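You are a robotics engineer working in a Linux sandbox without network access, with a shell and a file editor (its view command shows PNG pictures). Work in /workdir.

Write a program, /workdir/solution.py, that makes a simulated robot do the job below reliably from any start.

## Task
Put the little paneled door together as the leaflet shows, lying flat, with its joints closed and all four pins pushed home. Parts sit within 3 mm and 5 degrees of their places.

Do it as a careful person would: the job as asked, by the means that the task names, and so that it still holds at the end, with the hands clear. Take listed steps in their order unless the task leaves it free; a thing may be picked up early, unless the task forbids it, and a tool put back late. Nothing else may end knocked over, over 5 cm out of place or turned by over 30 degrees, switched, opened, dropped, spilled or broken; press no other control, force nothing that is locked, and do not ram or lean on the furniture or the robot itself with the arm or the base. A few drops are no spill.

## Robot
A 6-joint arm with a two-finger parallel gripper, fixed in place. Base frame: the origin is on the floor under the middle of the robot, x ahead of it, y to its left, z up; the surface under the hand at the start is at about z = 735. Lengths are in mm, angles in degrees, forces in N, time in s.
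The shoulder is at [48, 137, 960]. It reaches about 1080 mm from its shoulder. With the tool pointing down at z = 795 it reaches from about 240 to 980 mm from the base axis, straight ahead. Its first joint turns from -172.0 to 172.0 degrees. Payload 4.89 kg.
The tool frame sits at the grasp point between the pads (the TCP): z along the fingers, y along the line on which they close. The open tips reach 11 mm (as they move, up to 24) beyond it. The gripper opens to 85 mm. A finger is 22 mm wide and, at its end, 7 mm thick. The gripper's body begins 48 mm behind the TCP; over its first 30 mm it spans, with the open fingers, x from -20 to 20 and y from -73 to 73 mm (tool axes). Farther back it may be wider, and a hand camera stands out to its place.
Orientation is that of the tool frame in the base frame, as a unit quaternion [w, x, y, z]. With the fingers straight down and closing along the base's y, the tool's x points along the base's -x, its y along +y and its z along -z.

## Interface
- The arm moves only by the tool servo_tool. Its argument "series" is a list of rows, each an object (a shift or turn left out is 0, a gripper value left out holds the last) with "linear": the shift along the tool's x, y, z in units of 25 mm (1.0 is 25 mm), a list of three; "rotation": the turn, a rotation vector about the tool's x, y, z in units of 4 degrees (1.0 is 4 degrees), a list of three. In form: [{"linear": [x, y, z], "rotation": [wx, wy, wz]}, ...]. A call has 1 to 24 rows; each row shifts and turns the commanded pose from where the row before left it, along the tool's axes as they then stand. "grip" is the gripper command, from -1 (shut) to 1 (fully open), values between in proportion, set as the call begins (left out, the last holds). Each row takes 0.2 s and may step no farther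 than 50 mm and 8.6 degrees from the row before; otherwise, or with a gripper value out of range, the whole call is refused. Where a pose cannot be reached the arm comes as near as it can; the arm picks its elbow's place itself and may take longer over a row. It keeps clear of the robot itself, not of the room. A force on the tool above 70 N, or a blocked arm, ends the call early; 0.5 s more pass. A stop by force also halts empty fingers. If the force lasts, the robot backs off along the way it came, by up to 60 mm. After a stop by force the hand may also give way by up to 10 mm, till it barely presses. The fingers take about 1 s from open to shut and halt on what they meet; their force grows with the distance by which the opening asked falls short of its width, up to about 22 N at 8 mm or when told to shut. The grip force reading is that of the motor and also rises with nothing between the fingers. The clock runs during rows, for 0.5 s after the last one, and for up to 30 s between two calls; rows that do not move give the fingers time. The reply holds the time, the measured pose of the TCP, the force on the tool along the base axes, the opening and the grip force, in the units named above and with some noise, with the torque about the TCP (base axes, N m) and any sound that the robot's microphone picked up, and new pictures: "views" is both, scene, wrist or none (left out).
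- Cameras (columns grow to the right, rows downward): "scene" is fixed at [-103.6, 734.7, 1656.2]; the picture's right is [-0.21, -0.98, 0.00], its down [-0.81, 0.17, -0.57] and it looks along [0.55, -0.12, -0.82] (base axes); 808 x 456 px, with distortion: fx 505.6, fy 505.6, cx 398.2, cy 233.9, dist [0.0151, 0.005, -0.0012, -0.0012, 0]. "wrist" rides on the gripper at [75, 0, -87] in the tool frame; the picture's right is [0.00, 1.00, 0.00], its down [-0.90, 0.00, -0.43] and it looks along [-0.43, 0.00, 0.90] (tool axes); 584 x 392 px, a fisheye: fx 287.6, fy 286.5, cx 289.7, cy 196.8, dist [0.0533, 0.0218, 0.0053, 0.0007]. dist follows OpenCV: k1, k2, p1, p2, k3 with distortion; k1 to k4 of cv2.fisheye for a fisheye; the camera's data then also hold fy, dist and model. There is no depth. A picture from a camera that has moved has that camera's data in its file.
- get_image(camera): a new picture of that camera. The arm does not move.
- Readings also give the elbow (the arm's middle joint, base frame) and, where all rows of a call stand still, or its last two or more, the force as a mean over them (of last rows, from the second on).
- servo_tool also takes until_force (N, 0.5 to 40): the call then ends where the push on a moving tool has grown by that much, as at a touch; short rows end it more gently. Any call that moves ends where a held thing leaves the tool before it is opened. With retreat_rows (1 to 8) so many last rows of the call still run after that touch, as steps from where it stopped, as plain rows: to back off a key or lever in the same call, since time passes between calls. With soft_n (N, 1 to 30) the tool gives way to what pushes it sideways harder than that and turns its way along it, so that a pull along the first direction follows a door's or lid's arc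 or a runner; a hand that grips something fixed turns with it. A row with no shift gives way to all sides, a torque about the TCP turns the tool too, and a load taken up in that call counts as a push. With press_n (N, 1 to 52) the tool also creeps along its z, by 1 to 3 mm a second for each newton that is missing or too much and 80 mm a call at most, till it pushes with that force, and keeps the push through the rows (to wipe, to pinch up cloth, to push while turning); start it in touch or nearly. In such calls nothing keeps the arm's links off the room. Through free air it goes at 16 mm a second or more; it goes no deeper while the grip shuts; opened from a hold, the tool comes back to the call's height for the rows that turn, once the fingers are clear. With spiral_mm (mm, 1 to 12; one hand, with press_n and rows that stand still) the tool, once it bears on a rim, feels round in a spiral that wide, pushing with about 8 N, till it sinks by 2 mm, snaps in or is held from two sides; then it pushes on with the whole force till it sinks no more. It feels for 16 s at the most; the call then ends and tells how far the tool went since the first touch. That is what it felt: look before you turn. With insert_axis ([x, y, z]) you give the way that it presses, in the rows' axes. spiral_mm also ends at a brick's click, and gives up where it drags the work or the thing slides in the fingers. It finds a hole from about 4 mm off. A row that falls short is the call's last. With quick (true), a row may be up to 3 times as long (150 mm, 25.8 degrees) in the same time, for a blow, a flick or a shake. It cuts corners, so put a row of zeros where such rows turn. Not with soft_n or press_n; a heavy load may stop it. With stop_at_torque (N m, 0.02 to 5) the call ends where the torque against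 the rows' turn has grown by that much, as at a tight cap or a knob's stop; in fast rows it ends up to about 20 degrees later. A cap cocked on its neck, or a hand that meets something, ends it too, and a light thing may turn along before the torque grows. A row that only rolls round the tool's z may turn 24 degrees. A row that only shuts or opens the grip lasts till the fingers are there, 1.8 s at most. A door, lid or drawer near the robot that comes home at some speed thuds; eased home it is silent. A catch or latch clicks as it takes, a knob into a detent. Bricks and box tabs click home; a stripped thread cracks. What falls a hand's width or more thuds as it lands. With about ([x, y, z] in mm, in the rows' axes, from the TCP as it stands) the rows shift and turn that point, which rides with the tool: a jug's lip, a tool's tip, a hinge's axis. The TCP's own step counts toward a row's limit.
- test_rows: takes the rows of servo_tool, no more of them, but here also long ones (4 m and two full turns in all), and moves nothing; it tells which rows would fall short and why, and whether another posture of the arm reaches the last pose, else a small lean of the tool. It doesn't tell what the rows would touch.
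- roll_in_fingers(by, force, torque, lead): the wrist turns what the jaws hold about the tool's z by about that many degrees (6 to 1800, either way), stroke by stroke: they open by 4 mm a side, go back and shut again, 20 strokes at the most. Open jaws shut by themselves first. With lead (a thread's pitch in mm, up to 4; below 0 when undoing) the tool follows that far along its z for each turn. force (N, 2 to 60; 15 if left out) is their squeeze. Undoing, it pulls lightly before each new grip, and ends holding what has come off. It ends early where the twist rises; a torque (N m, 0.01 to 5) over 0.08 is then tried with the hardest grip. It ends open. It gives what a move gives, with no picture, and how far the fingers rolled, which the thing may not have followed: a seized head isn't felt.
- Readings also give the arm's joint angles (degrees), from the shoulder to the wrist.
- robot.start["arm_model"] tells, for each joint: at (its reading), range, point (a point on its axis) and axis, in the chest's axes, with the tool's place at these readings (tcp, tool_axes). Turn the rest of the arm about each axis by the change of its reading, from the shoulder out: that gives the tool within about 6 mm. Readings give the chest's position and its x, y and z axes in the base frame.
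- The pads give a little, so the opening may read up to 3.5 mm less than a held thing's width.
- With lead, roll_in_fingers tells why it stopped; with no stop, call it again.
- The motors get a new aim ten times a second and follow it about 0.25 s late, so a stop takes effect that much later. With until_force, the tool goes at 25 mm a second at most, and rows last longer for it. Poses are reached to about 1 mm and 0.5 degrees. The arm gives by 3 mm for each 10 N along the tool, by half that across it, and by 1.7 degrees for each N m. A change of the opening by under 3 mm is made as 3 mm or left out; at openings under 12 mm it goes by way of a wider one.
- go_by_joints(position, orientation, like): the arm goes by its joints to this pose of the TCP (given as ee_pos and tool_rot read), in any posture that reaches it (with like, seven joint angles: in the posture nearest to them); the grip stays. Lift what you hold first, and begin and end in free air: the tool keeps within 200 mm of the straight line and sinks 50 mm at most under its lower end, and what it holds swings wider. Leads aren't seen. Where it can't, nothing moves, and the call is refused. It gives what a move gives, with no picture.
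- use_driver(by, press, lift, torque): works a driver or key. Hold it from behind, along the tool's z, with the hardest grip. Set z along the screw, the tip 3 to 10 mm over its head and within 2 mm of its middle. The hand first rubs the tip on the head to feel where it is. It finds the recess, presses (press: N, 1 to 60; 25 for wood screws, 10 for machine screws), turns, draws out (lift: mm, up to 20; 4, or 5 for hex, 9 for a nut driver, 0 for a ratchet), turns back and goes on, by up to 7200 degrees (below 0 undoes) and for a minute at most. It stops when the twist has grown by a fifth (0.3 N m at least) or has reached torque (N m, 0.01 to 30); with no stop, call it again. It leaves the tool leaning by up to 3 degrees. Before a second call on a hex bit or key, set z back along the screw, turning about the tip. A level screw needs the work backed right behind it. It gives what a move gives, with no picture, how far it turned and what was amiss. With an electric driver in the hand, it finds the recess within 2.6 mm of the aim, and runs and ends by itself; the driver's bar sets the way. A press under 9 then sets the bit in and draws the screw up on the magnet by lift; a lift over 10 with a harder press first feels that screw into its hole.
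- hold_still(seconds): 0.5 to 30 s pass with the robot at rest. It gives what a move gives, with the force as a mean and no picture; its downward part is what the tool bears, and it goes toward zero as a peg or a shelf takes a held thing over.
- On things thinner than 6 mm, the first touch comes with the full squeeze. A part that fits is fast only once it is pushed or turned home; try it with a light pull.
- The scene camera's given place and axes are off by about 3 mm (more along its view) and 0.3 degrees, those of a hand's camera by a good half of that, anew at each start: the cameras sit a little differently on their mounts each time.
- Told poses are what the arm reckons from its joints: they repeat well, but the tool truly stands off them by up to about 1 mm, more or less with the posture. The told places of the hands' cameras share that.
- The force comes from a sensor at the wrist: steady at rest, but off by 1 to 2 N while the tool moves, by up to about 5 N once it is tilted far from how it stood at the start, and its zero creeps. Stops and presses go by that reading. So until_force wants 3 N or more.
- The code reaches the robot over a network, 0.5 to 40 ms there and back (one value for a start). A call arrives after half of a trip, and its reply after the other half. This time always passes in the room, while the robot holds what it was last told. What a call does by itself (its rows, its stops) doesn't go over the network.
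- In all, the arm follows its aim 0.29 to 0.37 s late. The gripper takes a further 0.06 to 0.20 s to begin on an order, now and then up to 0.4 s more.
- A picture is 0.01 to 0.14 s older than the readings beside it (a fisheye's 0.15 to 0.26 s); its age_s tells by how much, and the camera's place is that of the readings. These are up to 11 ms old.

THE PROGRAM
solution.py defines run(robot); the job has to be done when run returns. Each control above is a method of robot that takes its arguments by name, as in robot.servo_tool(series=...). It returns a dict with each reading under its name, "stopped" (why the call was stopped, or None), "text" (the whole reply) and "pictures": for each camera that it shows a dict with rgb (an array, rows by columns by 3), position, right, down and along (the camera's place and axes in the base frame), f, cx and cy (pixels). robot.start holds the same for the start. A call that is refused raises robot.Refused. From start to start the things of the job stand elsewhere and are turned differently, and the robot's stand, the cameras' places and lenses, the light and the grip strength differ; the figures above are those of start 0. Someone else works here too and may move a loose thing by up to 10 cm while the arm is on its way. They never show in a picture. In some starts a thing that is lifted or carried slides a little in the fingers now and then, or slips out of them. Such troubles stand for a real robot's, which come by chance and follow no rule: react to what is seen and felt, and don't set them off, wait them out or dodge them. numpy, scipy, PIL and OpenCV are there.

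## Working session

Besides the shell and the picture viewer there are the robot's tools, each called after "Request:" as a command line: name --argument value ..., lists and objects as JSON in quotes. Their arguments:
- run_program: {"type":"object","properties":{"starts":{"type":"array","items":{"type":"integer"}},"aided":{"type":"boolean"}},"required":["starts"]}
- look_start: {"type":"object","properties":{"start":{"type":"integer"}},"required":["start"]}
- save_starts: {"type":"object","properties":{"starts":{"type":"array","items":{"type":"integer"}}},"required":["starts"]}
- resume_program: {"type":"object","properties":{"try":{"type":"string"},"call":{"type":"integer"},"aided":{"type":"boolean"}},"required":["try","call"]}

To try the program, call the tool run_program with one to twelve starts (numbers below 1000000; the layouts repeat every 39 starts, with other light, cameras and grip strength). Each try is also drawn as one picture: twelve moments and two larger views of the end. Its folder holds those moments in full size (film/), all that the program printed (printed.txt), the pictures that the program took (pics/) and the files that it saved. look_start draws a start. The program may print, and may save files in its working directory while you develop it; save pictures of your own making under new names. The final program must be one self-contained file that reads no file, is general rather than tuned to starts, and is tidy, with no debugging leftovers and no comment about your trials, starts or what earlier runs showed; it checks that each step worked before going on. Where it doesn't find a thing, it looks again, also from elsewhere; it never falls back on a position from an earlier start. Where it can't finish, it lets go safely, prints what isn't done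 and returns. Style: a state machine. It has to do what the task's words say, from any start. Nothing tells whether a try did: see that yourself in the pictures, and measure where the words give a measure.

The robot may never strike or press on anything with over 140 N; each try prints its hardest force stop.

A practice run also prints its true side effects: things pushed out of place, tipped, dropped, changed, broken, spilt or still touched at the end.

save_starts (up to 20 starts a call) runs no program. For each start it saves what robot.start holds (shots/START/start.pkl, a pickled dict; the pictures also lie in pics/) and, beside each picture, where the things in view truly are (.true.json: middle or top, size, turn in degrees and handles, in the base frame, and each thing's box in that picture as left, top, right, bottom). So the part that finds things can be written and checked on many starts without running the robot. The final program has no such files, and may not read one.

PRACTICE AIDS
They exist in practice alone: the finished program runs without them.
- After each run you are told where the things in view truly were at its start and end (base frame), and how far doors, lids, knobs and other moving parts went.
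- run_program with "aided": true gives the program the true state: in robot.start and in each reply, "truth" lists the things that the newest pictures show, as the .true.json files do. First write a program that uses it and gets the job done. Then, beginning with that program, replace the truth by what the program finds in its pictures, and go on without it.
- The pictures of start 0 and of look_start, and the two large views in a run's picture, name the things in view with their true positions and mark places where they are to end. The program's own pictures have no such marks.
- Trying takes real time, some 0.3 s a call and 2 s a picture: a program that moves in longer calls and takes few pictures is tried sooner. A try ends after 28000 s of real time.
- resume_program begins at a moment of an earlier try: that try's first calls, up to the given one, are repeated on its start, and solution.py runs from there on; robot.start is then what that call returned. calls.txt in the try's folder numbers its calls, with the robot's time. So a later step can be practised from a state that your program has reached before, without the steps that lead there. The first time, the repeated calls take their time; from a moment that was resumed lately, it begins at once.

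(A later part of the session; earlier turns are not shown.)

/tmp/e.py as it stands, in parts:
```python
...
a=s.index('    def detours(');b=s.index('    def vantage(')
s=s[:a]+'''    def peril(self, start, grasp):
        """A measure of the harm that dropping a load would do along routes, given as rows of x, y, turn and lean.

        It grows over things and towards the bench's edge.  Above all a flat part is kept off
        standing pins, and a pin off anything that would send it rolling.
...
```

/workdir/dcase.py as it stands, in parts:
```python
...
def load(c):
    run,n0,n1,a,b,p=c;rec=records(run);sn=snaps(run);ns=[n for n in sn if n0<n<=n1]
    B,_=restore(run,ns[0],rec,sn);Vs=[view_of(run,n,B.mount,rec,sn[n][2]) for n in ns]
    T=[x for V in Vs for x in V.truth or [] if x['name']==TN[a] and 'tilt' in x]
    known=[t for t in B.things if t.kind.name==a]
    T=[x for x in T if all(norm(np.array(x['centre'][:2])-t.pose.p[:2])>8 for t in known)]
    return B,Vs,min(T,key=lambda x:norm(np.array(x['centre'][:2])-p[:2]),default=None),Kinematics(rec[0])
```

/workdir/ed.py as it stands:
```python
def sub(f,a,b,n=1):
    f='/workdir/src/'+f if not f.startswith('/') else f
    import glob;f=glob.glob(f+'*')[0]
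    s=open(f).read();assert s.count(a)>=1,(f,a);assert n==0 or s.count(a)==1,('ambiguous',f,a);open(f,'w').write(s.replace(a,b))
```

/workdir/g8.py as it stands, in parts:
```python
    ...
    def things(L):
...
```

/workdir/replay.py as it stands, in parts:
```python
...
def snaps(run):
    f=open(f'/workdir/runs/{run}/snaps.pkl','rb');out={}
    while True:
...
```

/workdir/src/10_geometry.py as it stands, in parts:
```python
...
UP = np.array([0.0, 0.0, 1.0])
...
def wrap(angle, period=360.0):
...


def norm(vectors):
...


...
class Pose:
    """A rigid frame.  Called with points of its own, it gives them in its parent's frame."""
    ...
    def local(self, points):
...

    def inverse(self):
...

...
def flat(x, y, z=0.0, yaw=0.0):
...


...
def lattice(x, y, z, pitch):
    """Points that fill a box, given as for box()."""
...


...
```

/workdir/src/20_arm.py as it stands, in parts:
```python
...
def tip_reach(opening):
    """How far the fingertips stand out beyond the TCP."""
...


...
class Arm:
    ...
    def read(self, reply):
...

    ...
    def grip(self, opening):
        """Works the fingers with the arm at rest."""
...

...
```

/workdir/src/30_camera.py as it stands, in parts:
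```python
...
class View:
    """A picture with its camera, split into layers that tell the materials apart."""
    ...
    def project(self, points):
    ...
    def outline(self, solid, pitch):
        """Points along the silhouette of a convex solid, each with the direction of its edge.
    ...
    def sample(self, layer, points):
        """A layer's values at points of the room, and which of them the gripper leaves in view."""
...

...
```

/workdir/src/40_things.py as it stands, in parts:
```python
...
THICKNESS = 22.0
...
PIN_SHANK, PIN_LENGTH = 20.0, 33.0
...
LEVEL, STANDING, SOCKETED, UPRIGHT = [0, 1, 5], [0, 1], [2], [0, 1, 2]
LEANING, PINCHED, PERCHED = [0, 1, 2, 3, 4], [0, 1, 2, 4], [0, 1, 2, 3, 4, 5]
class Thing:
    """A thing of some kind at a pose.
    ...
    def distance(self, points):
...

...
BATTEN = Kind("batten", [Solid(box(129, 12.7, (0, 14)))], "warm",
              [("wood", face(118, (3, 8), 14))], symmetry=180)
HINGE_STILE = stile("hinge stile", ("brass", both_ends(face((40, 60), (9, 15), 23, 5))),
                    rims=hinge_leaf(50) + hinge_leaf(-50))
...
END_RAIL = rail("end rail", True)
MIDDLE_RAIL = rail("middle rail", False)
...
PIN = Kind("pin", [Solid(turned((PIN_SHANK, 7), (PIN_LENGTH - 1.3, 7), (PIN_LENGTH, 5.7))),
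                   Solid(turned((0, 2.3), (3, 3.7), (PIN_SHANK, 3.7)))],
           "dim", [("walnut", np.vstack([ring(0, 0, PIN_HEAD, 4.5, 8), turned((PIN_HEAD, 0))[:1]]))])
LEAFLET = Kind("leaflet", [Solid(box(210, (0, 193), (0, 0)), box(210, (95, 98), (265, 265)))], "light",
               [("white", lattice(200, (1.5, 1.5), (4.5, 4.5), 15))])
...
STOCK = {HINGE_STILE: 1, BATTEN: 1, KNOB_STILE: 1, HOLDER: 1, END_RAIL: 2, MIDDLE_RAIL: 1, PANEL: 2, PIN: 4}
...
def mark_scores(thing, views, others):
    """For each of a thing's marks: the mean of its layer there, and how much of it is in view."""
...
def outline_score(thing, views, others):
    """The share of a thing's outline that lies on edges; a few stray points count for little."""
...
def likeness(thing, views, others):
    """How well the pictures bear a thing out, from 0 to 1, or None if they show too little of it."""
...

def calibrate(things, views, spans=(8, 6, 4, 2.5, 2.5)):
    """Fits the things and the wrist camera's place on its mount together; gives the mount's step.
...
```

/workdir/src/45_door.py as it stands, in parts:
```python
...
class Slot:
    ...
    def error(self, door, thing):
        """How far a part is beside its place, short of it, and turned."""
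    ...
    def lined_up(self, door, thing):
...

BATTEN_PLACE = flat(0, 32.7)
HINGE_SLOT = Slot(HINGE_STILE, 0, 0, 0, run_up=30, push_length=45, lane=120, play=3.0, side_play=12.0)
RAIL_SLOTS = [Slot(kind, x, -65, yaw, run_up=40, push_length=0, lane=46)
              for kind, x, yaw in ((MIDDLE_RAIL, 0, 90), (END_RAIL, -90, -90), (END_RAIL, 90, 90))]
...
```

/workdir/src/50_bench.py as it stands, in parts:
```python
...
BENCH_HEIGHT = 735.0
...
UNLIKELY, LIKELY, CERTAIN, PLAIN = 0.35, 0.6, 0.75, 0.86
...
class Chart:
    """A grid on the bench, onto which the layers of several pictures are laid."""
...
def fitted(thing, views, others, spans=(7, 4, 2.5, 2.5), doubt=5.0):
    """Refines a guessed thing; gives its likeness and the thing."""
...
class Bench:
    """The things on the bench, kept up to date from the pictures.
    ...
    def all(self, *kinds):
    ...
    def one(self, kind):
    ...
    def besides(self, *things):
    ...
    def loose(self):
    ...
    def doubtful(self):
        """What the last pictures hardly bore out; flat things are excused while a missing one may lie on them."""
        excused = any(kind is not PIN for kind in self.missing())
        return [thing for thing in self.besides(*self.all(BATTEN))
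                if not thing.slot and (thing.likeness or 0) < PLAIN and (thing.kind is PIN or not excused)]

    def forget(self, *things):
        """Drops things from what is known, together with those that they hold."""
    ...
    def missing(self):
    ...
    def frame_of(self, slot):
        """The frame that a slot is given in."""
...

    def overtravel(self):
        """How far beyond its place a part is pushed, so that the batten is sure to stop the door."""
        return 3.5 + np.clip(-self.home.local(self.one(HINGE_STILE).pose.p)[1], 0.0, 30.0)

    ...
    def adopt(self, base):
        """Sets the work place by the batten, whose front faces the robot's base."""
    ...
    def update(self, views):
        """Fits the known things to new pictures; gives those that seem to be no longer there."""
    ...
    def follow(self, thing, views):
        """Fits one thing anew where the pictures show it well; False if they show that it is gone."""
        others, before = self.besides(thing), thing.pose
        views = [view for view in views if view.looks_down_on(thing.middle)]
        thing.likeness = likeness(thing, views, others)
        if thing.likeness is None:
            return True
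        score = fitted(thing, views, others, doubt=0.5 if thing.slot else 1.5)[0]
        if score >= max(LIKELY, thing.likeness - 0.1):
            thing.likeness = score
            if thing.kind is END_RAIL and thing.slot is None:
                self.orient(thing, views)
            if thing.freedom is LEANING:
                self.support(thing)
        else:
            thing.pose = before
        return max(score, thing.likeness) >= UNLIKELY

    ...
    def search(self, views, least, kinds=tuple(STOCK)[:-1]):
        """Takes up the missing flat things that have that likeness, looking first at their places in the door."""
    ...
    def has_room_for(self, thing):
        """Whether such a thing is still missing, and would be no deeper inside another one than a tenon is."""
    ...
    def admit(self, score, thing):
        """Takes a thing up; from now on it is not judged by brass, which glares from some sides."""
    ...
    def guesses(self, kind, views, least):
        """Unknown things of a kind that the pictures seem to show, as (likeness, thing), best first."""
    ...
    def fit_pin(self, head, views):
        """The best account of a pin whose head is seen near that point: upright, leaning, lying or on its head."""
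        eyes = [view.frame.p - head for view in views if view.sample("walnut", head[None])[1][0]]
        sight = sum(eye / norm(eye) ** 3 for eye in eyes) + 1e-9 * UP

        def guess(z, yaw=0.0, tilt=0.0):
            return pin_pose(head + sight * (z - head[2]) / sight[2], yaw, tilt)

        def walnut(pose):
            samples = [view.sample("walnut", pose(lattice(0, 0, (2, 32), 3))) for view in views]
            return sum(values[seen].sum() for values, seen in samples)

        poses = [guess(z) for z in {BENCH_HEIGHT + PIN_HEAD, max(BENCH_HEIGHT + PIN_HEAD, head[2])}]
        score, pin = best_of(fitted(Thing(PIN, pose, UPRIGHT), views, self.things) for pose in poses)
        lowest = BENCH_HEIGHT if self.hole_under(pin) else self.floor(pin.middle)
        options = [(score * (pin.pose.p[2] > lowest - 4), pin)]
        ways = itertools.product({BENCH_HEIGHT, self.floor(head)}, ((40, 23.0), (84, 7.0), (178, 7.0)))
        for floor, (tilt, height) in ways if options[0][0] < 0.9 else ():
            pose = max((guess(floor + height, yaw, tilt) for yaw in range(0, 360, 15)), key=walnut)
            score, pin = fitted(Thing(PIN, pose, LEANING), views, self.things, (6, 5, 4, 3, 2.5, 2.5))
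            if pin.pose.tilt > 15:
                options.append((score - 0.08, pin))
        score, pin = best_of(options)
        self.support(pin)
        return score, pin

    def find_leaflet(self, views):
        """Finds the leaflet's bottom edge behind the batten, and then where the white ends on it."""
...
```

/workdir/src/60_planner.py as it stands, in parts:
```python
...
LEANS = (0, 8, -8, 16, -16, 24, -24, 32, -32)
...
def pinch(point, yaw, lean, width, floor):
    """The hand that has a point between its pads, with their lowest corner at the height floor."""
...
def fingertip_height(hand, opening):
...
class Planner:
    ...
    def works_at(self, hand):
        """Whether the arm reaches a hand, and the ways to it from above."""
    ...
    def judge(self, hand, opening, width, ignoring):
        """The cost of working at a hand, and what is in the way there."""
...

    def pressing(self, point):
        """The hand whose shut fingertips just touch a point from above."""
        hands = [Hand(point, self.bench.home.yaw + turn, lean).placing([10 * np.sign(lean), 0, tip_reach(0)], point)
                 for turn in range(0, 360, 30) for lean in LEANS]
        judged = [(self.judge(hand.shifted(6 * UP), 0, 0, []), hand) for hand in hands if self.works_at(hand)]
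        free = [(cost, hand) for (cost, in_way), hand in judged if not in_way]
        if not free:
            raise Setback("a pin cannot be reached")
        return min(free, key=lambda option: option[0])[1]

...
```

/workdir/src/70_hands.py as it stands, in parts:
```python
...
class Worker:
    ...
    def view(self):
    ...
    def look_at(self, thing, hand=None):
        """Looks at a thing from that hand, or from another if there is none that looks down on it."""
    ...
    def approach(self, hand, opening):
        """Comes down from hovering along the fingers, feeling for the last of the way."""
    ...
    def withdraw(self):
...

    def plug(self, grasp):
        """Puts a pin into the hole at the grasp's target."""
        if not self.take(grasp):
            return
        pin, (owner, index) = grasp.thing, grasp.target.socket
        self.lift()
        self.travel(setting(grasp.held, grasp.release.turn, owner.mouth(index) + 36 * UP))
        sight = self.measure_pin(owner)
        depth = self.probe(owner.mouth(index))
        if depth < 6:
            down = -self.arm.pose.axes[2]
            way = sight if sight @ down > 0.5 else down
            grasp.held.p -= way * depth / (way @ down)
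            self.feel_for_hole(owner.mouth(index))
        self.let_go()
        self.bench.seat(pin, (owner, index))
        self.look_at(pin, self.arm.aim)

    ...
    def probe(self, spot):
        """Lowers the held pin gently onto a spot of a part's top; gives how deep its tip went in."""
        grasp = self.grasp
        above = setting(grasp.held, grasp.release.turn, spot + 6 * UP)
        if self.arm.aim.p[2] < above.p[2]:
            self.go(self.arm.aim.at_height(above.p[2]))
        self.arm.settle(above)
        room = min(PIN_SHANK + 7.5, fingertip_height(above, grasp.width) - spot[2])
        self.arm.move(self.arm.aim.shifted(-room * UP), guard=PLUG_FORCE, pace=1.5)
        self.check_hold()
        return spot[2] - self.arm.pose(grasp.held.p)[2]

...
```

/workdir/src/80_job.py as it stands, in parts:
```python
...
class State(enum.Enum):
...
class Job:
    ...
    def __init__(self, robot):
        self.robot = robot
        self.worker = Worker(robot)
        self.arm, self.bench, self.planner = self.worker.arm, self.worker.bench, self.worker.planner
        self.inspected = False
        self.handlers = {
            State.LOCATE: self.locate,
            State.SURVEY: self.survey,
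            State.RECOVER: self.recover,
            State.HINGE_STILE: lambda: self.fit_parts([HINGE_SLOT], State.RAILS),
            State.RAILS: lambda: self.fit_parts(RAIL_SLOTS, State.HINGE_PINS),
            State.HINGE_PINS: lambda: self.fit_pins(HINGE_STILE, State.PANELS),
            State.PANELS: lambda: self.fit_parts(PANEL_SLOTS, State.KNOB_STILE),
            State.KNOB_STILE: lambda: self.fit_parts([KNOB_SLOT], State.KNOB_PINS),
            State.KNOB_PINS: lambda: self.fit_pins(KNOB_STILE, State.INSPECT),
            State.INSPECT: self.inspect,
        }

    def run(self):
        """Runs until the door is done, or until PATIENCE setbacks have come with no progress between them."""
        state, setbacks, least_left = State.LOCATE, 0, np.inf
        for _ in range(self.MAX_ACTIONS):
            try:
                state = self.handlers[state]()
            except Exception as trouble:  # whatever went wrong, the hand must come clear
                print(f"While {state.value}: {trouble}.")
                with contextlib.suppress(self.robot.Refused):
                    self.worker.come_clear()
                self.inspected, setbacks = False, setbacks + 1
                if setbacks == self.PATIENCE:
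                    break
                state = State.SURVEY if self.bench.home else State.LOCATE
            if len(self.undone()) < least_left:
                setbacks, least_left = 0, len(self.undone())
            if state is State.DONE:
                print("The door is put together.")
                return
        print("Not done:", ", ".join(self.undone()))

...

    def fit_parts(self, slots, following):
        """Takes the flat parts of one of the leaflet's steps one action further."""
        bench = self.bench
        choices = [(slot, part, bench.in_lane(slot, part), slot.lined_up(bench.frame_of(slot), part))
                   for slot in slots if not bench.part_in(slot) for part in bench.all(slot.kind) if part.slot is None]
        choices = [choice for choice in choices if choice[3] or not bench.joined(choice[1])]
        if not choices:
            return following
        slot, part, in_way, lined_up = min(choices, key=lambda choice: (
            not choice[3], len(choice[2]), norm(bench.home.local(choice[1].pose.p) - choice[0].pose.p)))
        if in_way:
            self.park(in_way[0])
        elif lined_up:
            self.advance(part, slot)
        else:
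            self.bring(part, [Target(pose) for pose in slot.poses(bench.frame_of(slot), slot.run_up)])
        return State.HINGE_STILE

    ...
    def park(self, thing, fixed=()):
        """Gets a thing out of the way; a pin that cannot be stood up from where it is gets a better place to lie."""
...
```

```bash
cd /workdir; export OMP_NUM_THREADS=1 OPENBLAS_NUM_THREADS=1; grep -n "CAMERA_PLACE =" src/*.py; sed -n 1,40p replay.py; cat > pics.py <<'E'
# offline views from the saved pictures of any run
import glob,json,sys
src=''.join(open(f).read() for f in sorted(glob.glob('/workdir/src/*.py')))
exec(src)
np.set_printoptions(suppress=True,precision=1,linewidth=200)
CAM=Pose([75,0,-87],Rotation.from_matrix(np.array([[0,1,0],[-0.9,0,-0.43],[-0.43,0,0.9]]).T).as_matrix())
def pv(run,n,mount=None,opening=85.0):
    f=f'/workdir/runs/{run}/pics/{n:03d}_wrist'
    j=json.load(open(f+'.json'));j['rgb']=cv2.imread(f+'.png')[...,::-1].copy()
    axes=np.array([j[k] for k in('right','down','along')]).T
    tool=Pose(j['position'],Rotation.from_matrix(axes).as_matrix())*CAM.inverse()
    return View(j,tool,opening,mount)
def show(b,t):
    p=b.home.local(t.middle)
    return f"{t.kind.name}({p[0]:.1f},{p[1]:.1f},z{p[2]:.1f},{wrap(t.pose.yaw-b.home.yaw):.1f}d,t{t.pose.tilt:.0f}) L{t.likeness if t.likeness is None else round(float(t.likeness),2)} {'SET'*bool(t.slot)}"
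def first(run,loc,ns,base=np.array([48,137,960.])):
    b=Bench();v=pv(run,loc);mid=v.frame.p*[1,1,0]+[0,0,735]
    b.chart=Chart(flat(*mid,-51),(-450,450),(-400,400),2.0)
    b.search([v],LIKELY,[HINGE_STILE,BATTEN]);b.adopt(base);b.leaflet=Thing(LEAFLET,b.home*flat(0,60))
    views=[pv(run,n) for n in ns]
    b.search(views,LIKELY);b.mount=calibrate(b.things,views);b.adopt(base);b.find_leaflet(views);b.things=b.all(BATTEN)
    return b
def survey(b,run,ns):
    views=[pv(run,n,b.mount) for n in ns]
    gone=b.update(views);print(' gone',[show(b,t) for t in gone]);b.forget(*gone)
    print(' doubtful',[show(b,t) for t in b.doubtful()]);b.forget(*b.doubtful());b.search(views,PLAIN)
    for kind in STOCK:
        for score,t in b.guesses(kind,views,LIKELY) if kind in b.missing() else ():
            t.likeness=score
            if score>PLAIN and t.pose.tilt<15 and t.freedom in (STANDING,SOCKETED): b.admit(score,t)
            else: print('  guess',show(b,t),b.has_room_for(t))
    for t in b.things: print('   ',show(b,t))
    return views
E
cat > h11.py <<'E'
exec(open('/workdir/pics.py').read())
import pickle
R='058_start352'
b=first(R,3,[6,8,11,14,16,19,21]);print(b.mount)
survey(b,R,[371,373,375,378,380,382,384])
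for ns in ([87,89,93],[394,396,399],[452,454,457]):
    views=[pv(R,n,b.mount) for n in ns]
    s,t=b.fit_pin(np.array([322,568,742.]),views);t.likeness=s
    print(ns,show(b,t),b.has_room_for(t),outline_score(t,views,b.things),mark_scores(t,views,b.things))
for n in (488,490):
    print(n,[show(b,t) for t in b.update([pv(R,n,b.mount)])],show(b,b.one(HINGE_STILE)))
survey(b,R,[492,494,496,498,500,502,505])
E
python3 h11.py
```

```text
src/20_arm.py:8:CAMERA_PLACE = np.array([75.0, 0.0, -87.0])
"""replay a recorded dev run offline: J=replay('012_start1',stop=call, own=False)"""
exec(open('/workdir/dev.py').read())
import io
exec(open('/workdir/devtail.py').read())
class End(BaseException): pass
def records(run):
    f=open(f'/workdir/runs/{run}/replies.pkl','rb');out=[]
    while True:
        try: out.append(pickle.load(f))
        except EOFError: return out
@functools.lru_cache(None)
def picfiles(run):
    rec=records(run);out={}
    for cam in ('wrist','scene'):
        ns=[n for n in range(1,len(rec)) if cam in rec[n][2]['pictures']]
        fs=sorted(glob.glob(f'/workdir/runs/{run}/pics/*_{cam}.png'),key=lambda f:int(f.split('/')[-1].split('_')[0]))[-len(ns):] if ns else []
        out.update({(n,cam):f for n,f in zip(ns,fs)})
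    return out
def picture(run,n,rep,cam='wrist'):
    p=dict(rep['pictures'][cam]);p['rgb']=cv2.imread(picfiles(run)[n,cam])[...,::-1].copy();return p
class Fake:
    Refused=KeyError
    def __init__(s,run,stop):
        s.run=run;s.rec=records(run);s.start=s.rec[0];s.n=0;s.stop=stop;s.truth=[];s.t=0;s.snapfile=f'/workdir/runs/{run}/snaps.pkl' if stop>=10**9 else '/dev/null'
    def __getattr__(s,name):
        def call(**kw):
            if s.n+1>=len(s.rec) or s.n>=s.stop: raise End
            s.n+=1;nm,k,rep=s.rec[s.n]
            if nm!=name or k.get('views')!=kw.get('views'): print('DIVERGED at',s.n);raise End
            rep=dict(rep);rep['pictures']={c:picture(s.run,s.n,rep,c) for c in rep['pictures']}
            if rep['pictures']: s.truth=rep.get('truth') or []
            s.t=rep.get('time_s',0);return rep
        return call
def replay(run,stop=10**9,out=None):
    R=Fake(run,stop);J=Job(R);_trace(J,R,out or io.StringIO());J.views={}
    f=J.worker.view
    def view():
        V=f();V.rgb=J.arm.reply['pictures']['wrist']['rgb'];J.views[R.n]=V
        for k in sorted(J.views)[:-16]: del J.views[k]
        return V
[-0.3  1.1  1.8  0.   0.1 -0.2]
 gone []
 doubtful []
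  guess pin(-200.9,-5.5,z7.0,56.5d,t90) L0.9  True
  guess pin(-143.8,-202.6,z7.0,110.3d,t90) L0.84  True
    batten(-0.0,32.7,z11.0,0.0d,t0) L1.0 
    hinge stile(0.5,0.5,z11.0,-0.0d,t0) L1.0 SET
    knob stile(-26.6,-236.5,z11.0,175.1d,t0) L0.99 
    pin holder(-214.6,-225.4,z11.0,-0.1d,t0) L1.0 
    end rail(90.4,-64.8,z11.0,90.2d,t0) L1.0 SET
    end rail(-89.5,-64.7,z11.0,-90.0d,t0) L1.0 SET
    middle rail(0.3,-64.9,z11.0,90.0d,t0) L1.0 SET
    panel(256.9,-251.7,z11.0,130.0d,t0) L0.97 
    panel(-352.0,-139.7,z11.0,33.4d,t0) L0.96 
    pin(90.5,-4.6,z28.5,51.5d,t0) L1.0 
    pin(-337.7,-246.2,z26.5,51.5d,t0) L0.99 
[87, 89, 93] pin(-147.4,-205.5,z8.1,72.3d,t79) L0.37  True 0.39759036144578314 [(np.float64(0.941502571105957), np.float64(2.4444444444444446))]
[394, 396, 399] pin(-150.8,-207.6,z3.9,83.3d,t88) L0.33  True 0.4117647058823529 [(np.float64(0.8174285888671875), np.float64(2.0))]
[452, 454, 457] pin(-149.1,-201.3,z26.5,51.5d,t0) L0.25  True 0.2582781456953642 [(np.float64(0.6113390039514612), np.float64(3.0))]
488 [] hinge stile(0.5,0.5,z11.0,-0.0d,t0) L0.48 SET
490 ['end rail(-89.5,-64.7,z11.0,-90.0d,t0) L0.16 SET'] hinge stile(0.5,0.5,z11.0,-0.0d,t0) L0.47 SET
 gone ['pin(90.5,-4.6,z28.5,51.5d,t0) L0.17 ']
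 doubtful []
  guess pin(-82.9,-4.8,z27.2,53.4d,t45) L0.84  True
  guess pin(-143.7,-202.5,z7.0,110.0d,t90) L0.83  True
  guess pin(97.9,-4.2,z24.5,51.5d,t42) L0.66  True
  guess pin(-476.4,-150.1,z6.5,51.5d,t180) L0.63  True
    batten(-0.0,32.7,z11.0,0.0d,t0) L1.0 
    hinge stile(0.5,0.5,z11.0,-0.0d,t0) L0.49 SET
    knob stile(-26.7,-236.4,z11.0,175.1d,t0) L0.98 
    pin holder(-214.6,-225.4,z11.0,-0.0d,t0) L1.0 
    end rail(93.7,-66.1,z11.0,88.6d,t0) L0.92 SET
    end rail(-86.0,-65.7,z11.0,-90.6d,t0) L0.78 SET
    middle rail(3.6,-65.9,z11.0,88.5d,t0) L0.96 SET
    panel(257.0,-251.6,z11.0,130.0d,t0) L0.99 
    panel(-351.8,-139.6,z11.0,33.3d,t0) L1.0 
    pin(-337.3,-246.0,z26.5,51.5d,t0) L0.96 
```

```bash
cd /workdir; export OMP_NUM_THREADS=1 OPENBLAS_NUM_THREADS=1; cat > h11.py <<'E'
exec(open('/workdir/pics.py').read())
import pickle,copy
R='058_start352'
b=first(R,3,[6,8,11,14,16,19,21])
views=survey(b,R,[371,373,375,378,380,382,384])
G=[t for s,t in b.guesses(PIN,views,LIKELY)][1]
def draw(run,n,v,things,zoom=4,half=45):
    im=cv2.imread(f'runs/{run}/pics/{n:03d}_wrist.png');c=np.rint(v.project(things[0].middle)).astype(int)
    big=cv2.resize(im,None,fx=zoom,fy=zoom,interpolation=cv2.INTER_CUBIC)
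    for t,col in zip(things,[(0,255,0),(0,0,255)]):
        for s in t.kind.solids:
            for p in v.project(v.outline(t.pose(s.points),1.5)[0]): cv2.circle(big,tuple(np.rint((p+.5)*zoom-.5).astype(int)),1,col,-1)
    big=np.pad(big,((400,400),(400,400),(0,0)));x,y=c*zoom+400
    return big[y-half*zoom:y+half*zoom,x-half*zoom:x+half*zoom]
rows=[]
for ns in ([87,89,93],[452,454,457]):
    views=[pv(R,n,b.mount) for n in ns]
    s,t=b.fit_pin(G.middle,views);t.likeness=s
    print(ns,show(b,t),outline_score(t,views,b.things),mark_scores(t,views,b.things))
    g=Thing(PIN,G.pose,LEANING);print(' own',likeness(g,views,b.things))
    s,g=fitted(g,views,b.things,(6,5,4,3,2.5,2.5));g.likeness=s;print(' refined',show(b,g),[round(outline_score(g,[v],b.things),2) for v in views])
    rows.append(np.hstack([draw(R,n,v,[g,t]) for n,v in zip(ns,views)]))
cv2.imwrite('v/a.png',np.vstack(rows))
E
python3 h11.py | tail -6
```

```text
[87, 89, 93] pin(-143.5,-203.3,z8.1,67.2d,t79) L0.5  0.5609756097560976 [(np.float64(1.0), np.float64(2.6666666666666665))]
 own 0.7946428571428571
 refined pin(-144.0,-202.5,z7.4,107.6d,t88) L0.8  [np.float64(0.8), np.float64(0.76), np.float64(0.9)]
[452, 454, 457] pin(-143.8,-202.5,z7.0,111.2d,t90) L0.72  0.7971014492753623 [(np.float64(0.994629047535084), np.float64(3.0))]
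 own 0.8029197080291971
 refined pin(-143.8,-202.5,z7.6,107.2d,t88) L0.81  [np.float64(0.77), np.float64(0.98), np.float64(0.74)]
```

View /workdir/v/a.png

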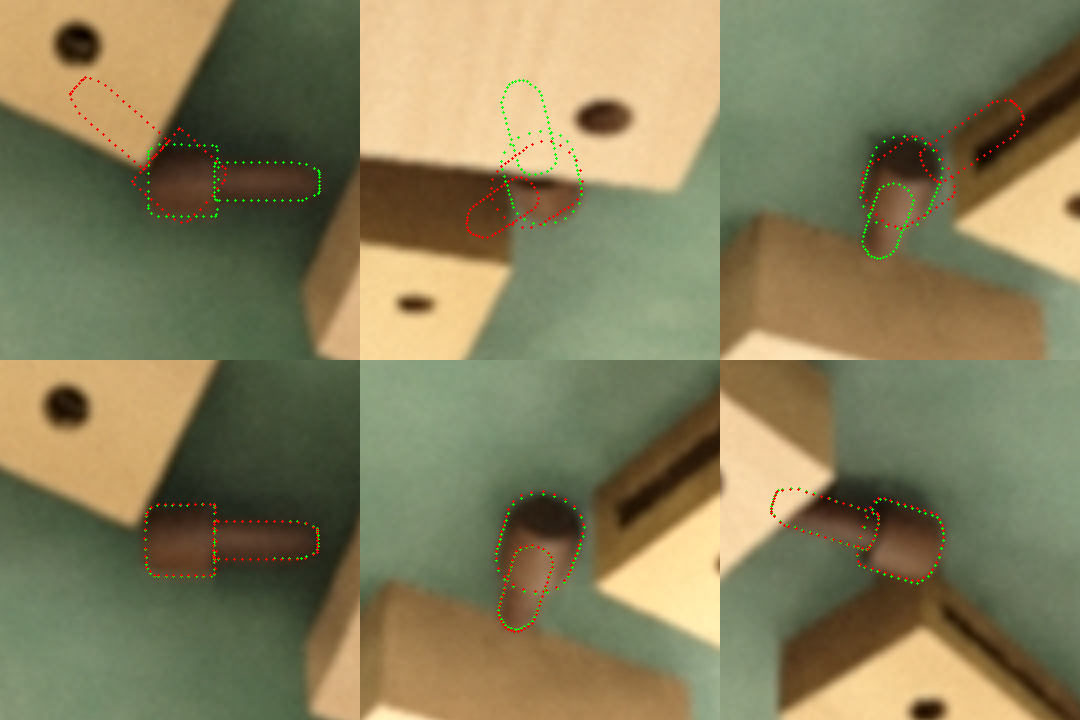

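```bash
cd /workdir; export OMP_NUM_THREADS=1 OPENBLAS_NUM_THREADS=1; cat devtail.py | head -70; cat > h12.py <<'E'
exec(open('/workdir/pics.py').read())
v=pv('058_start352',482);H=flat(578,576,735,-51.4)
T=v.tool;print('tcp',H.local(T.p),'z',H.axes.T@T.axes[:,2],'y',H.axes.T@T.axes[:,1],np.degrees(np.arccos(-T.axes[2,2])),'cam',H.local(v.frame.p))
print('tips',H.local(T([[x,y,tip_reach(14)] for x in(-11,11) for y in (-7,7)])))
v=pv('058_start352',475);T=v.tool;print('tcp',H.local(T.p),'z',H.axes.T@T.axes[:,2],np.degrees(np.arccos(-T.axes[2,2])))
E
python3 h12.py; grep -n "def tip_reach" -A4 src/20_arm.py; grep -n "def grip" -A14 src/20_arm.py | tail -22
```

```text
# ---- DEV ONLY ----
import pickle as _pickle, time as _time, traceback as _tb
_NAMES={'hinge stile':(HINGE_STILE,0),'knob stile':(KNOB_STILE,0),'drilled end rail':(END_RAIL,-90),'double-grooved rail':(MIDDLE_RAIL,-90),'raised panel':(PANEL,-90),'walnut pin':(PIN,0),'pin holder':(HOLDER,0)}
class _Rec:
    def __init__(s,robot):
        s.r=robot;s.start=robot.start;s.Refused=robot.Refused;s.n=0;s.truth=[];s.t=0;s.snapfile='snaps.pkl'
        s.f=open('replies.pkl','wb');_pickle.dump(s.strip(robot.start),s.f)
    @staticmethod
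    def strip(rep):
        rep=dict(rep);rep['pictures']={k:{a:b for a,b in v.items() if a!='rgb'} for k,v in (rep.get('pictures') or {}).items()};return rep
    def __getattr__(s,name):
        def call(**kw):
            s.n+=1;rep=getattr(s.r,name)(**kw);_pickle.dump((name,kw,s.strip(rep)),s.f);s.f.flush()
            if rep.get('pictures'): s.truth=rep.get('truth') or []
            s.t=rep.get('time_s',s.t);return rep
        return call
def _trace(J,R,out):
    B,W=J.bench,J.worker
    def log(*a): print(f'{R.n:3d} {R.t:4.0f}s',*a,file=out,flush=True)
    J.log=log
    def desc(t):
        if B.home is None: return t.kind.name
        p=B.home.local(t.pose.p);s=f'{t.kind.name}({p[0]:.1f},{p[1]:.1f}'+(f',z{p[2]:.1f},t{t.pose.tilt:.0f})' if t.kind is PIN else f',{wrap(t.pose.yaw-B.home.yaw):.1f}d'+(f',PERCHED z{p[2]:.0f} t{t.pose.tilt:.0f})' if t.freedom is PERCHED else ')'))
        s+=f' L{t.likeness:.2f}' if t.likeness is not None else ' L-'
        c=[(norm(np.array(x['centre'][:2])-t.pose.p[:2]),x) for x in R.truth if _NAMES.get(x['name'],(0,))[0] is t.kind and 'yaw' in x]
        if c and min(c,key=lambda q:q[0])[0]<120:
            x=min(c,key=lambda q:q[0])[1];e=(t.pose.p-np.array(x['centre']))@B.home.axes
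            s+=f' err[{e[0]:.1f},{e[1]:.1f}'+(f',z{t.pose.p[2]-x["foot_top_z"][0]:.1f}]' if t.kind is PIN else f',{wrap(t.pose.yaw-x["yaw"]-_NAMES[x["name"]][1],t.kind.symmetry):.1f}d]')
        return s+(' SET' if t.slot else '')
    J.desc=desc
    def wrapf(o,name,pre=None,post=None):
        f=getattr(o,name)
        def g(*a,**k):
            if pre: pre(*a,**k)
            r=f(*a,**k)
            if post: post(r,*a,**k)
            return r
        setattr(o,name,g)
    gd=lambda g:f'{desc(g.thing)} turn{wrap(g.hand.turn-B.home.yaw):.0f} lean{g.hand.lean} op{g.opening} cost{g.cost:.0f}'
    for n in ('carry','slide','plug'):
        wrapf(W,n,lambda g,*a,n=n:log(n.upper(),gd(g),'-> (%.0f,%.0f)'%tuple(B.home.local(g.target.pose.p)[:2])))
    wrapf(W,'push',lambda t,h,way,d,op:log('PUSH',desc(t),f'lean{h.lean} d{d:.1f} op{op}'))
    wrapf(W,'press',lambda p:log('PRESS',desc(p)))
    wrapf(W,'examine',lambda p:(log('EXAMINE',desc(p)),setattr(W,'known',list(B.things))),lambda r,p:log('  examined',*[desc(t) for t in B.things if t not in W.known]))
    wrapf(W,'look',None,lambda r,h,*w:log('  look',*map(desc,w)))
    wrapf(B,'update',None,lambda r,*a:r and log('  GONE',*map(desc,r)))
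    def loaded(r,owner):
        g=W.grasp;h0=W.h0;d=h0.inverse()*J.arm.pose.inverse()*g.thing.pose
        t=[x for x in R.truth if x['name']=='walnut pin' and norm(np.array(x['centre'])-g.thing.middle)<40]
        log(f'  load L1.0>1.0 step',np.round(d.p,1),np.round(rotation_vector(d.axes),1),'true',[(x['foot_top_z'][0]-round((J.arm.pose*h0).p[2]),x.get('tilt'),np.round((J.arm.pose*h0).local(x['centre'])[:2],1)) for x in t])
    wrapf(W,'measure_pin',lambda o:setattr(W,'h0',W.grasp.held),loaded)
    def moved(r,*goals,**k):
        if k.get('guard') or not r:
            A=J.arm;log('    move',('ok' if r else 'STOP '+str(A.reply['stopped'])[:40]),'miss',np.round((A.pose.p-goals[-1].p)@(B.home.axes if B.home else np.eye(3)),1),'F',np.round(np.array(A.reply["wrist_force"])@(B.home.axes if B.home else np.eye(3)),0),f'op{A.opening:.1f}')
    wrapf(J.arm,'move',None,moved)
    wrapf(J.arm,'grip',None,lambda r,o:o==0 and log(f'    grip {J.arm.opening:.1f} {J.arm.reply["gripper_force"]:.0f}N'))
    snaps=open(getattr(R,'snapfile','snaps.pkl'),'wb')
    def snap(r):
        if B.leaflet is None: return
        ts=B.things;sl=[HINGE_SLOT]+SLOTS
        _pickle.dump((R.n,B.mount,J.arm.pads.p[1],[(t.kind.name,t.pose.p,t.pose.axes,t.freedom,sl.index(t.slot) if t.slot in sl else bool(t.slot) and 99 or None,(ts.index(t.socket[0]),t.socket[1]) if t.socket and t.socket[0] in ts else None) for t in ts],
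            (B.home.p,B.home.axes),(B.leaflet.pose.p,B.leaflet.pose.axes),W.grasp and W.grasp.thing in ts and (ts.index(W.grasp.thing),W.grasp.held.p,W.grasp.held.axes)),snaps);snaps.flush()
    wrapf(W,'view',None,snap)
    def surveyed(r):
        log('SURVEY mount',np.round(B.mount,2),'pads',np.round(J.arm.pads.p[1],2))
        for t in B.things: log('     ',desc(t),f'g{t.groove_evidence:.1f}' if t.kind is END_RAIL else '')
    wrapf(J,'survey',None,surveyed);J.handlers[State.SURVEY]=J.survey
    wrapf(W,'come_clear',lambda *a:log('SETBACK',_tb.format_exc().strip().split('\n')[-1].replace('<run_path>.Setback: ',''),'@',[l.strip().split(' in ')[-1] for l in _tb.format_exc().split('\n') if 'File' in l and not l.endswith(' in g')][-4:]))
tcp [-90.6 -23.2  92.8] z [ 0.   0.8 -0.6] y [-1.  0.  0.] 49.985693776149034 cam [ -90.9 -138.1   91.3]
tips [[-83.5   2.3  85.7]
 [-97.5   2.3  85.8]
 [-83.6 -11.8  68.9]
 [-97.6 -11.8  68.9]]
tcp [-149.2  -41.5   96.3] z [-0.5  0.4 -0.8] 40.25788973378238
11:def tip_reach(opening):
12-    """How far the fingertips stand out beyond the TCP."""
13-    return np.interp(opening, [0, 14, 25, 40, 55, 70, 85], [24.0, 24.1, 23.9, 22.3, 19.8, 16.0, 10.5])
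14-
15-
21-    """Evenly spaced hands from start to goal, at most pace (mm) and 7 degrees apart."""
22-    first, last = (np.array([hand.turn, hand.lean, hand.cant]) for hand in (start, goal))
23-    swing = norm(last - first) * (1.3 if max(abs(start.cant), abs(goal.cant)) > 2 else 1.0)
24-    count = int(np.ceil(max(norm(goal.p - start.p) / pace, swing / 7.0, 1.0)))
25-    return [Hand(start.p + share * (goal.p - start.p), *(first + share * (last - first)))
26-            for share in np.arange(1, count + 1) / count]
27-
28-
29-class Kinematics:
30-    """Tells which poses the arm reaches with its elbow up."""
--
175:    def grip(self, opening):
176-        """Works the fingers with the arm at rest."""
177-        self.read(self.robot.servo_tool(series=[self.REST], grip=grip_command(opening)))
178-
179-    def holds(self, width):
180-        return abs(self.opening - width) < 0.15 * width + 2 and self.reply["gripper_force"] > 8
181-
182-    def picture(self):
183-        """A wrist picture taken at rest."""
184-        self.read(self.robot.servo_tool(series=[self.REST], views="wrist"))
185-        return self.reply["pictures"]["wrist"]
```

```bash
cd /workdir; export OMP_NUM_THREADS=1 OPENBLAS_NUM_THREADS=1; cat > h13.py <<'E'
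exec(open('/workdir/pics.py').read())
import pickle,os
def recs(f):
    f=open(f,'rb');out=[]
    while True:
        try: out.append(pickle.load(f))
        except Exception: return out
rows=[];tips=[];sets=[]
for d in sorted(glob.glob('runs/0[3-5][0-9]_*')):
    if not os.path.exists(d+'/snaps.pkl'): continue
    rec=recs(d+'/replies.pkl');sn=recs(d+'/snaps.pkl')
    def stile(s): return next((Pose(t[1],t[2]) for t in s[3] if t[0]=='hinge stile'),None)
    for n in range(1,len(rec)-1):
        nm,kw,rep=rec[n]
        if kw.get('until_force')==10 and rec[n+1][1].get('grip') is not None and 7<rep['opening']<17:
            w,x,y,z=rep['tool_rot'];T=Pose(rep['ee_pos'],Rotation.from_quat([x,y,z,w]).as_matrix())
            h=fingertip_height(T,14)-757;lean=np.degrees(np.arccos(min(1,-T.axes[2,2])))
            a=[s for s in sn if s[0]<n];b=[s for s in sn if s[0]>n][:3]
            if not a or len(b)<3 or h>5 or not stile(a[-1]) or not stile(b[-1]): continue
            rows.append((lean,h,rep['wrist_force'][2],bool(rep['stopped']),*stile(a[-1]).local(stile(b[-1]).p)[:2]))
    for s in sn:
        D=stile(s)
        if D is None or any(t[0]=='knob stile' and t[4] for t in s[3]): continue
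        for t in s[3]:
            if t[4] in (1,2,3):
                P=Pose(t[1],t[2]);e=[D.local(P([x,0,0])) for x in(-63,63)];e=min(e,key=lambda q:q[1])
                tips.append((e[0]-(0,-90,90)[t[4]-1],d,s[0]))
R=np.array(rows,float);print(len(R))
for lo,hi in((0,4),(4,12),(12,20),(20,36),(36,70)):
    r=R[(R[:,0]>=lo)&(R[:,0]<hi)]
    if len(r): print(lo,hi,len(r),'h',np.percentile(r[:,1],[5,50,95]),'Fz',np.percentile(r[:,2],[5,50,95]),'stopped',r[:,3].mean().round(2),'shift',np.percentile(abs(r[:,4]),[50,95,100]))
print(R[R[:,0]>36].round(1)[:40].T)
t=np.array([abs(x[0]) for x in tips]);print('tenon offsets',len(t),np.percentile(t,[50,90,99,99.9,100]))
w={}
for e,d,n in tips: w[d]=max(w.get(d,(0,0)),(round(abs(e),1),n))
print(sorted(((v,k[5:]) for k,v in w.items()),reverse=True)[:12])
E
python3 h13.py; grep -h -E "^ *[0-9]+ +[0-9]+s {7}.*SET" runs/0[4-5]*/trace.txt | grep -o -E "[a-z ]+\(.*L0\.[0-8][0-9]" | sed -E 's/\(.*L/ L/' | sort | uniq -c | sort -k1 -n -r | head -30
```

```text
228
0 4 178 h [1.1 1.9 2.5] Fz [0.2 2.3 4.2] stopped 0.0 shift [0.2 0.5 0.9]
4 12 13 h [1.1 1.9 2.3] Fz [0.8 2.9 4.3] stopped 0.0 shift [0.2 0.7 0.9]
12 20 7 h [1.5 2.  2.1] Fz [2.6 3.4 4. ] stopped 0.0 shift [0.4 0.6 0.7]
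20 36 11 h [0.1 1.7 2.4] Fz [0.9 2.6 5.8] stopped 0.0 shift [0.3 0.9 0.9]
36 70 19 h [-0.3  0.1  0.6] Fz [-1.2  0.5  3.4] stopped 0.0 shift [0.2 0.5 0.5]
[[42.3 42.1 41.9 50.1 49.9 50.3 42.2 50.3 42.2 49.9 50.1 50.  49.9 49.9 50.2 50.  49.8 47.1 50.1]
 [ 0.2  0.2  0.3  0.1  0.4 -0.1 -0.1  0.1  0.1  0.7 -0.1  0.6  0.1 -0.   0.3  0.6 -0.3 -0.3 -0.2]
 [ 1.4  0.5  1.6 -0.6 -0.6  2.1  2.1  0.4 -0.8 -0.7  0.3  0.8  1.9 -1.2  3.8 -1.4 -0.4  2.1  3.4]
 [ 0.   0.   0.   0.   0.   0.   0.   0.   0.   0.   0.   0.   0.   0.   0.   0.   0.   0.   0. ]
 [-0.1 -0.2 -0.4  0.5  0.  -0.2 -0.3 -0.4 -0.3 -0.2 -0.1 -0.   0.2  0.5  0.2  0.4  0.1  0.2 -0.3]
 [-0.  -0.1 -0.1 -0.8 -0.1 -0.7 -0.1 -0.2 -0.  -0.3 -0.1 -0.2 -0.3 -0.5 -0.4 -0.5  0.1  0.3  0.6]]
tenon offsets 7624 [0.3 0.8 1.6 2.2 2.6]
[((np.float64(2.6), 234), '042_start73'), ((np.float64(2.2), 320), '036_start137'), ((np.float64(2.2), 279), '057_start338'), ((np.float64(2.2), 277), '042_start206'), ((np.float64(1.9), 216), '053_start307'), ((np.float64(1.7), 266), '043_start201'), ((np.float64(1.7), 199), '035_start126'), ((np.float64(1.7), 197), '053_start308'), ((np.float64(1.7), 187), '053_start304'), ((np.float64(1.6), 252), '042_start15'), ((np.float64(1.6), 221), '053_start306'), ((np.float64(1.6), 196), '057_start330')]
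     77 s       end rail L0.85
     26 s       middle rail L0.89
      1 s       panel L0.89
      1 s       panel L0.84
      1 s       middle rail L0.76
      1 s       hinge stile L0.85
      1 s       end rail L0.89
```

```bash
cd /workdir; export OMP_NUM_THREADS=1 OPENBLAS_NUM_THREADS=1; cat > e1.py <<'E'
exec(open('ed.py').read())
sub('50','''        """What the last pictures hardly bore out; flat things are excused while a missing one may lie on them."""
        excused = any(kind is not PIN for kind in self.missing())
        return [thing for thing in self.besides(*self.all(BATTEN))
                if not thing.slot and (thing.likeness or 0) < PLAIN and (thing.kind is PIN or not excused)]
''','''        """What the last pictures hardly bore out; flat things are excused while a missing one may lie on them."""
        excused = any(kind is not PIN for kind in self.missing())
        return [thing for thing in self.besides(*self.all(BATTEN)) if (thing.kind is PIN or not excused)
                and ((thing.likeness or 1) < LIKELY if thing.slot else (thing.likeness or 0) < PLAIN)]
''')
sub('50','''        score = fitted(thing, views, others, doubt=0.5 if thing.slot else 1.5)[0]
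        if score >= max''','''        score = fitted(thing, views, others, doubt=0.5 if thing.slot else 1.5)[0]
        for knock in (0, -7, 7):
            if score < LIKELY and thing.freedom is LEVEL:
                thing.pose = before * flat(knock, 0)
                score = PLAIN if fitted(thing, views, others)[0] >= PLAIN else score
        if score >= max''')
sub('50','''            samples = [view.sample("walnut", pose(lattice(0, 0, (2, 32), 3))) for view in views]
            return sum(values[seen].sum() for values, seen in samples)
''','''            points = pose(lattice(0, 0, (2, 32), 3))
            free = np.all([np.ones(len(points), bool)] + [thing.distance(points) > 0 for thing in near], 0)
            samples = [view.sample("walnut", points) for view in views]
            return sum(values[seen & free].sum() for values, seen in samples)
''')
sub('50','''        sight = sum(eye / norm(eye) ** 3 for eye in eyes) + 1e-9 * UP
''','''        sight = sum(eye / norm(eye) ** 3 for eye in eyes) + 1e-9 * UP
        near = [thing for thing in self.things if thing.distance(head) < PIN_LENGTH]
''')
sub('50','''    def overtravel(self):''','''    def askew(self, slot):
        """The rail that is in a slot's mortise but has its free tenon well beside its place, if there is one."""
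        door = self.frame_of(slot)
        for rail in self.all(slot.kind):
            beside, short, turn = slot.error(door, rail)
            if slot.lined_up(door, rail) and short < 6 and abs(beside + TENON_REACH * np.radians(turn)) > 2.5:
                return rail
        return None

    def overtravel(self):''')
sub('45','''BATTEN_PLACE = flat(0, 32.7)
''','''BATTEN_PLACE = flat(0, 32.7)
TENON_WIDTH, TENON_REACH = 26.0, 66.0
''')
sub('60','''    def pressing(self, point):''','''    def clasp(self, rail, slot, opening):
        """The hand that closes on a rail's free tenon where that belongs, and what is in the way."""
        tenon = self.bench.frame_of(slot) * flat(*slot.pose.p[:2]) * flat(0, -TENON_REACH, THICKNESS / 2)
        best = (np.inf, None, [])
        for turn, lean in itertools.product((90, -90), LEANS[:5]):
            hand = pinch(tenon.p, tenon.yaw + turn, lean, TENON_WIDTH, BENCH_HEIGHT + 3)
            if self.works_at(hand):
                cost, in_way = self.judge(hand, opening, TENON_WIDTH, [rail])
                if set(self.bench.loose()).issuperset(in_way):
                    best = min(best, (cost + 60 * len(in_way), hand, in_way), key=lambda option: option[0])
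        return best[1:]

    def pressing(self, point):''')
sub('70','''        room = min(PIN_SHANK + 7.5, fingertip_height(above, grasp.width) - spot[2])
''','''        clearance = 2.0 * abs(np.sin(np.radians(above.lean)))
        room = min(PIN_SHANK + 7.5, fingertip_height(above, grasp.width) - spot[2] - clearance)
''')
sub('70','''    def plug(self, grasp):''','''    def straighten(self, rail, hand, opening):
        """Centres a rail's free tenon by closing the fingers on it."""
        self.approach(hand, opening)
        self.arm.grip(0)
        self.arm.grip(opening)
        self.withdraw()
        self.look_at(rail)

    def plug(self, grasp):''')
sub('80','''            State.RAILS: lambda: self.fit_parts(RAIL_SLOTS, State.HINGE_PINS),
''','''            State.RAILS: self.fit_rails,
''')
sub('80','''        self.inspected = False
        self.handlers''','''        self.inspected, self.straightened = False, []
        self.handlers''')
sub('80','''                self.inspected, setbacks = False, setbacks + 1
''','''                self.inspected, self.straightened, setbacks = False, [], setbacks + 1
''')
sub('80','''    def fit_parts(self, slots, following):''','''    def fit_rails(self):
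        """Takes the rails one action further; those that have been knocked askew are put straight first."""
        opening = TENON_WIDTH + 24
        for slot in RAIL_SLOTS:
            rail = slot not in self.straightened and self.bench.askew(slot)
            hand, in_way = self.planner.clasp(rail, slot, opening) if rail else (None, [])
            if in_way:
                self.park(in_way[0])
            elif hand:
                self.straightened.append(slot)
                self.worker.straighten(rail, hand, opening)
            if hand:
                return State.HINGE_STILE
        return self.fit_parts(RAIL_SLOTS, State.HINGE_PINS)

    def fit_parts(self, slots, following):''')
E
python3 e1.py; cat > h11.py <<'E'
exec(open('/workdir/pics.py').read())
R='058_start352'
b=first(R,3,[6,8,11,14,16,19,21])
views=survey(b,R,[371,373,375,378,380,382,384])
G=[t for s,t in b.guesses(PIN,views,LIKELY)][1]
for ns in ([87,89,93],[394,396,399],[452,454,457]):
    s,t=b.fit_pin(G.middle,[pv(R,n,b.mount) for n in ns]);t.likeness=s;print(ns,show(b,t))
old=[(t,t.pose) for t in b.things]
for n in (488,490):
    print(n,[show(b,t) for t in b.update([pv(R,n,b.mount)])],[show(b,t) for t in b.all(HINGE_STILE,END_RAIL,MIDDLE_RAIL)])
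survey(b,R,[492,494,496,498,500,502,505])
print([b.askew(s) is not None for s in RAIL_SLOTS],[np.round(s.error(b.frame_of(s),b.askew(s)),1) for s in RAIL_SLOTS if b.askew(s)])
print('from scratch');b.forget(b.one(HINGE_STILE));survey(b,R,[492,494,496,498,500,502,505])
E
python3 h11.py | tail -42
```

```text
    panel(-352.0,-139.7,z11.0,33.4d,t0) L0.96 
    pin(90.5,-4.6,z28.5,51.5d,t0) L1.0 
    pin(-337.7,-246.2,z26.5,51.5d,t0) L0.99 
[87, 89, 93] pin(-144.0,-202.5,z7.0,110.8d,t90) L0.72 
[394, 396, 399] pin(-144.1,-202.6,z7.0,110.5d,t90) L0.78 
[452, 454, 457] pin(-143.8,-202.5,z7.0,111.2d,t90) L0.72 
488 [] ['hinge stile(0.5,0.5,z11.0,-0.0d,t0) L0.48 SET', 'end rail(94.4,-66.0,z11.0,87.2d,t0) L0.86 SET', 'end rail(-84.9,-65.6,z11.0,-91.9d,t0) L0.86 ', 'middle rail(4.5,-65.8,z11.0,87.4d,t0) L0.86 ']
490 [] ['hinge stile(6.9,0.1,z11.0,-0.0d,t0) L0.86 SET', 'end rail(94.2,-65.9,z11.0,87.1d,t0) L1.0 SET', 'end rail(-84.9,-65.5,z11.0,-91.9d,t0) L1.0 SET', 'middle rail(4.5,-65.7,z11.0,87.2d,t0) L1.0 ']
 gone []
 doubtful []
  guess pin(-143.7,-202.5,z7.0,110.0d,t90) L0.83  True
  guess pin(-476.4,-150.1,z6.5,51.5d,t180) L0.63  True
    batten(-0.0,32.7,z11.0,0.0d,t0) L1.0 
    hinge stile(7.3,-0.1,z11.0,-0.1d,t0) L0.87 SET
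    knob stile(-26.7,-236.4,z11.0,175.1d,t0) L0.98 
    pin holder(-214.6,-225.4,z11.0,-0.0d,t0) L1.0 
    end rail(94.5,-66.2,z11.0,87.4d,t0) L1.0 SET
    end rail(-84.7,-65.8,z11.0,-92.0d,t0) L1.0 SET
    middle rail(4.4,-66.1,z11.0,87.4d,t0) L1.0 
    panel(257.0,-251.6,z11.0,130.0d,t0) L0.99 
    panel(-351.8,-139.6,z11.0,33.3d,t0) L1.0 
    pin(97.3,-5.3,z27.5,51.5d,t0) L0.99 
    pin(-337.3,-246.0,z26.5,51.5d,t0) L0.96 
    pin(-82.7,-4.8,z28.5,51.5d,t0) L1.0 
[True, True, True] [array([-2.7,  1. , -2.4]), array([-1.8,  0.9, -1.9]), array([-2.6,  0.9, -2.5])]
from scratch
 gone []
 doubtful []
  guess pin(-143.7,-202.5,z7.0,110.0d,t90) L0.83  True
  guess pin(-476.4,-150.1,z6.5,51.5d,t180) L0.63  True
    batten(-0.0,32.7,z11.0,0.0d,t0) L1.0 
    knob stile(-26.7,-236.4,z11.0,175.1d,t0) L0.98 
    pin holder(-214.6,-225.4,z11.0,-0.0d,t0) L1.0 
    middle rail(4.4,-66.1,z11.0,87.4d,t0) L0.78 
    panel(257.0,-251.6,z11.0,130.0d,t0) L0.99 
    panel(-351.8,-139.6,z11.0,33.3d,t0) L1.0 
    pin(-337.3,-246.0,z26.5,51.5d,t0) L0.97 
    hinge stile(7.3,-0.1,z11.0,-0.2d,t0) L0.86 SET
    end rail(-84.7,-65.8,z11.0,-92.0d,t0) L1.0 
    end rail(94.5,-66.2,z11.0,87.4d,t0) L1.0 
    pin(-82.7,-4.8,z28.5,51.5d,t0) L1.0 
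    pin(97.3,-5.3,z28.5,51.5d,t0) L1.0 
```

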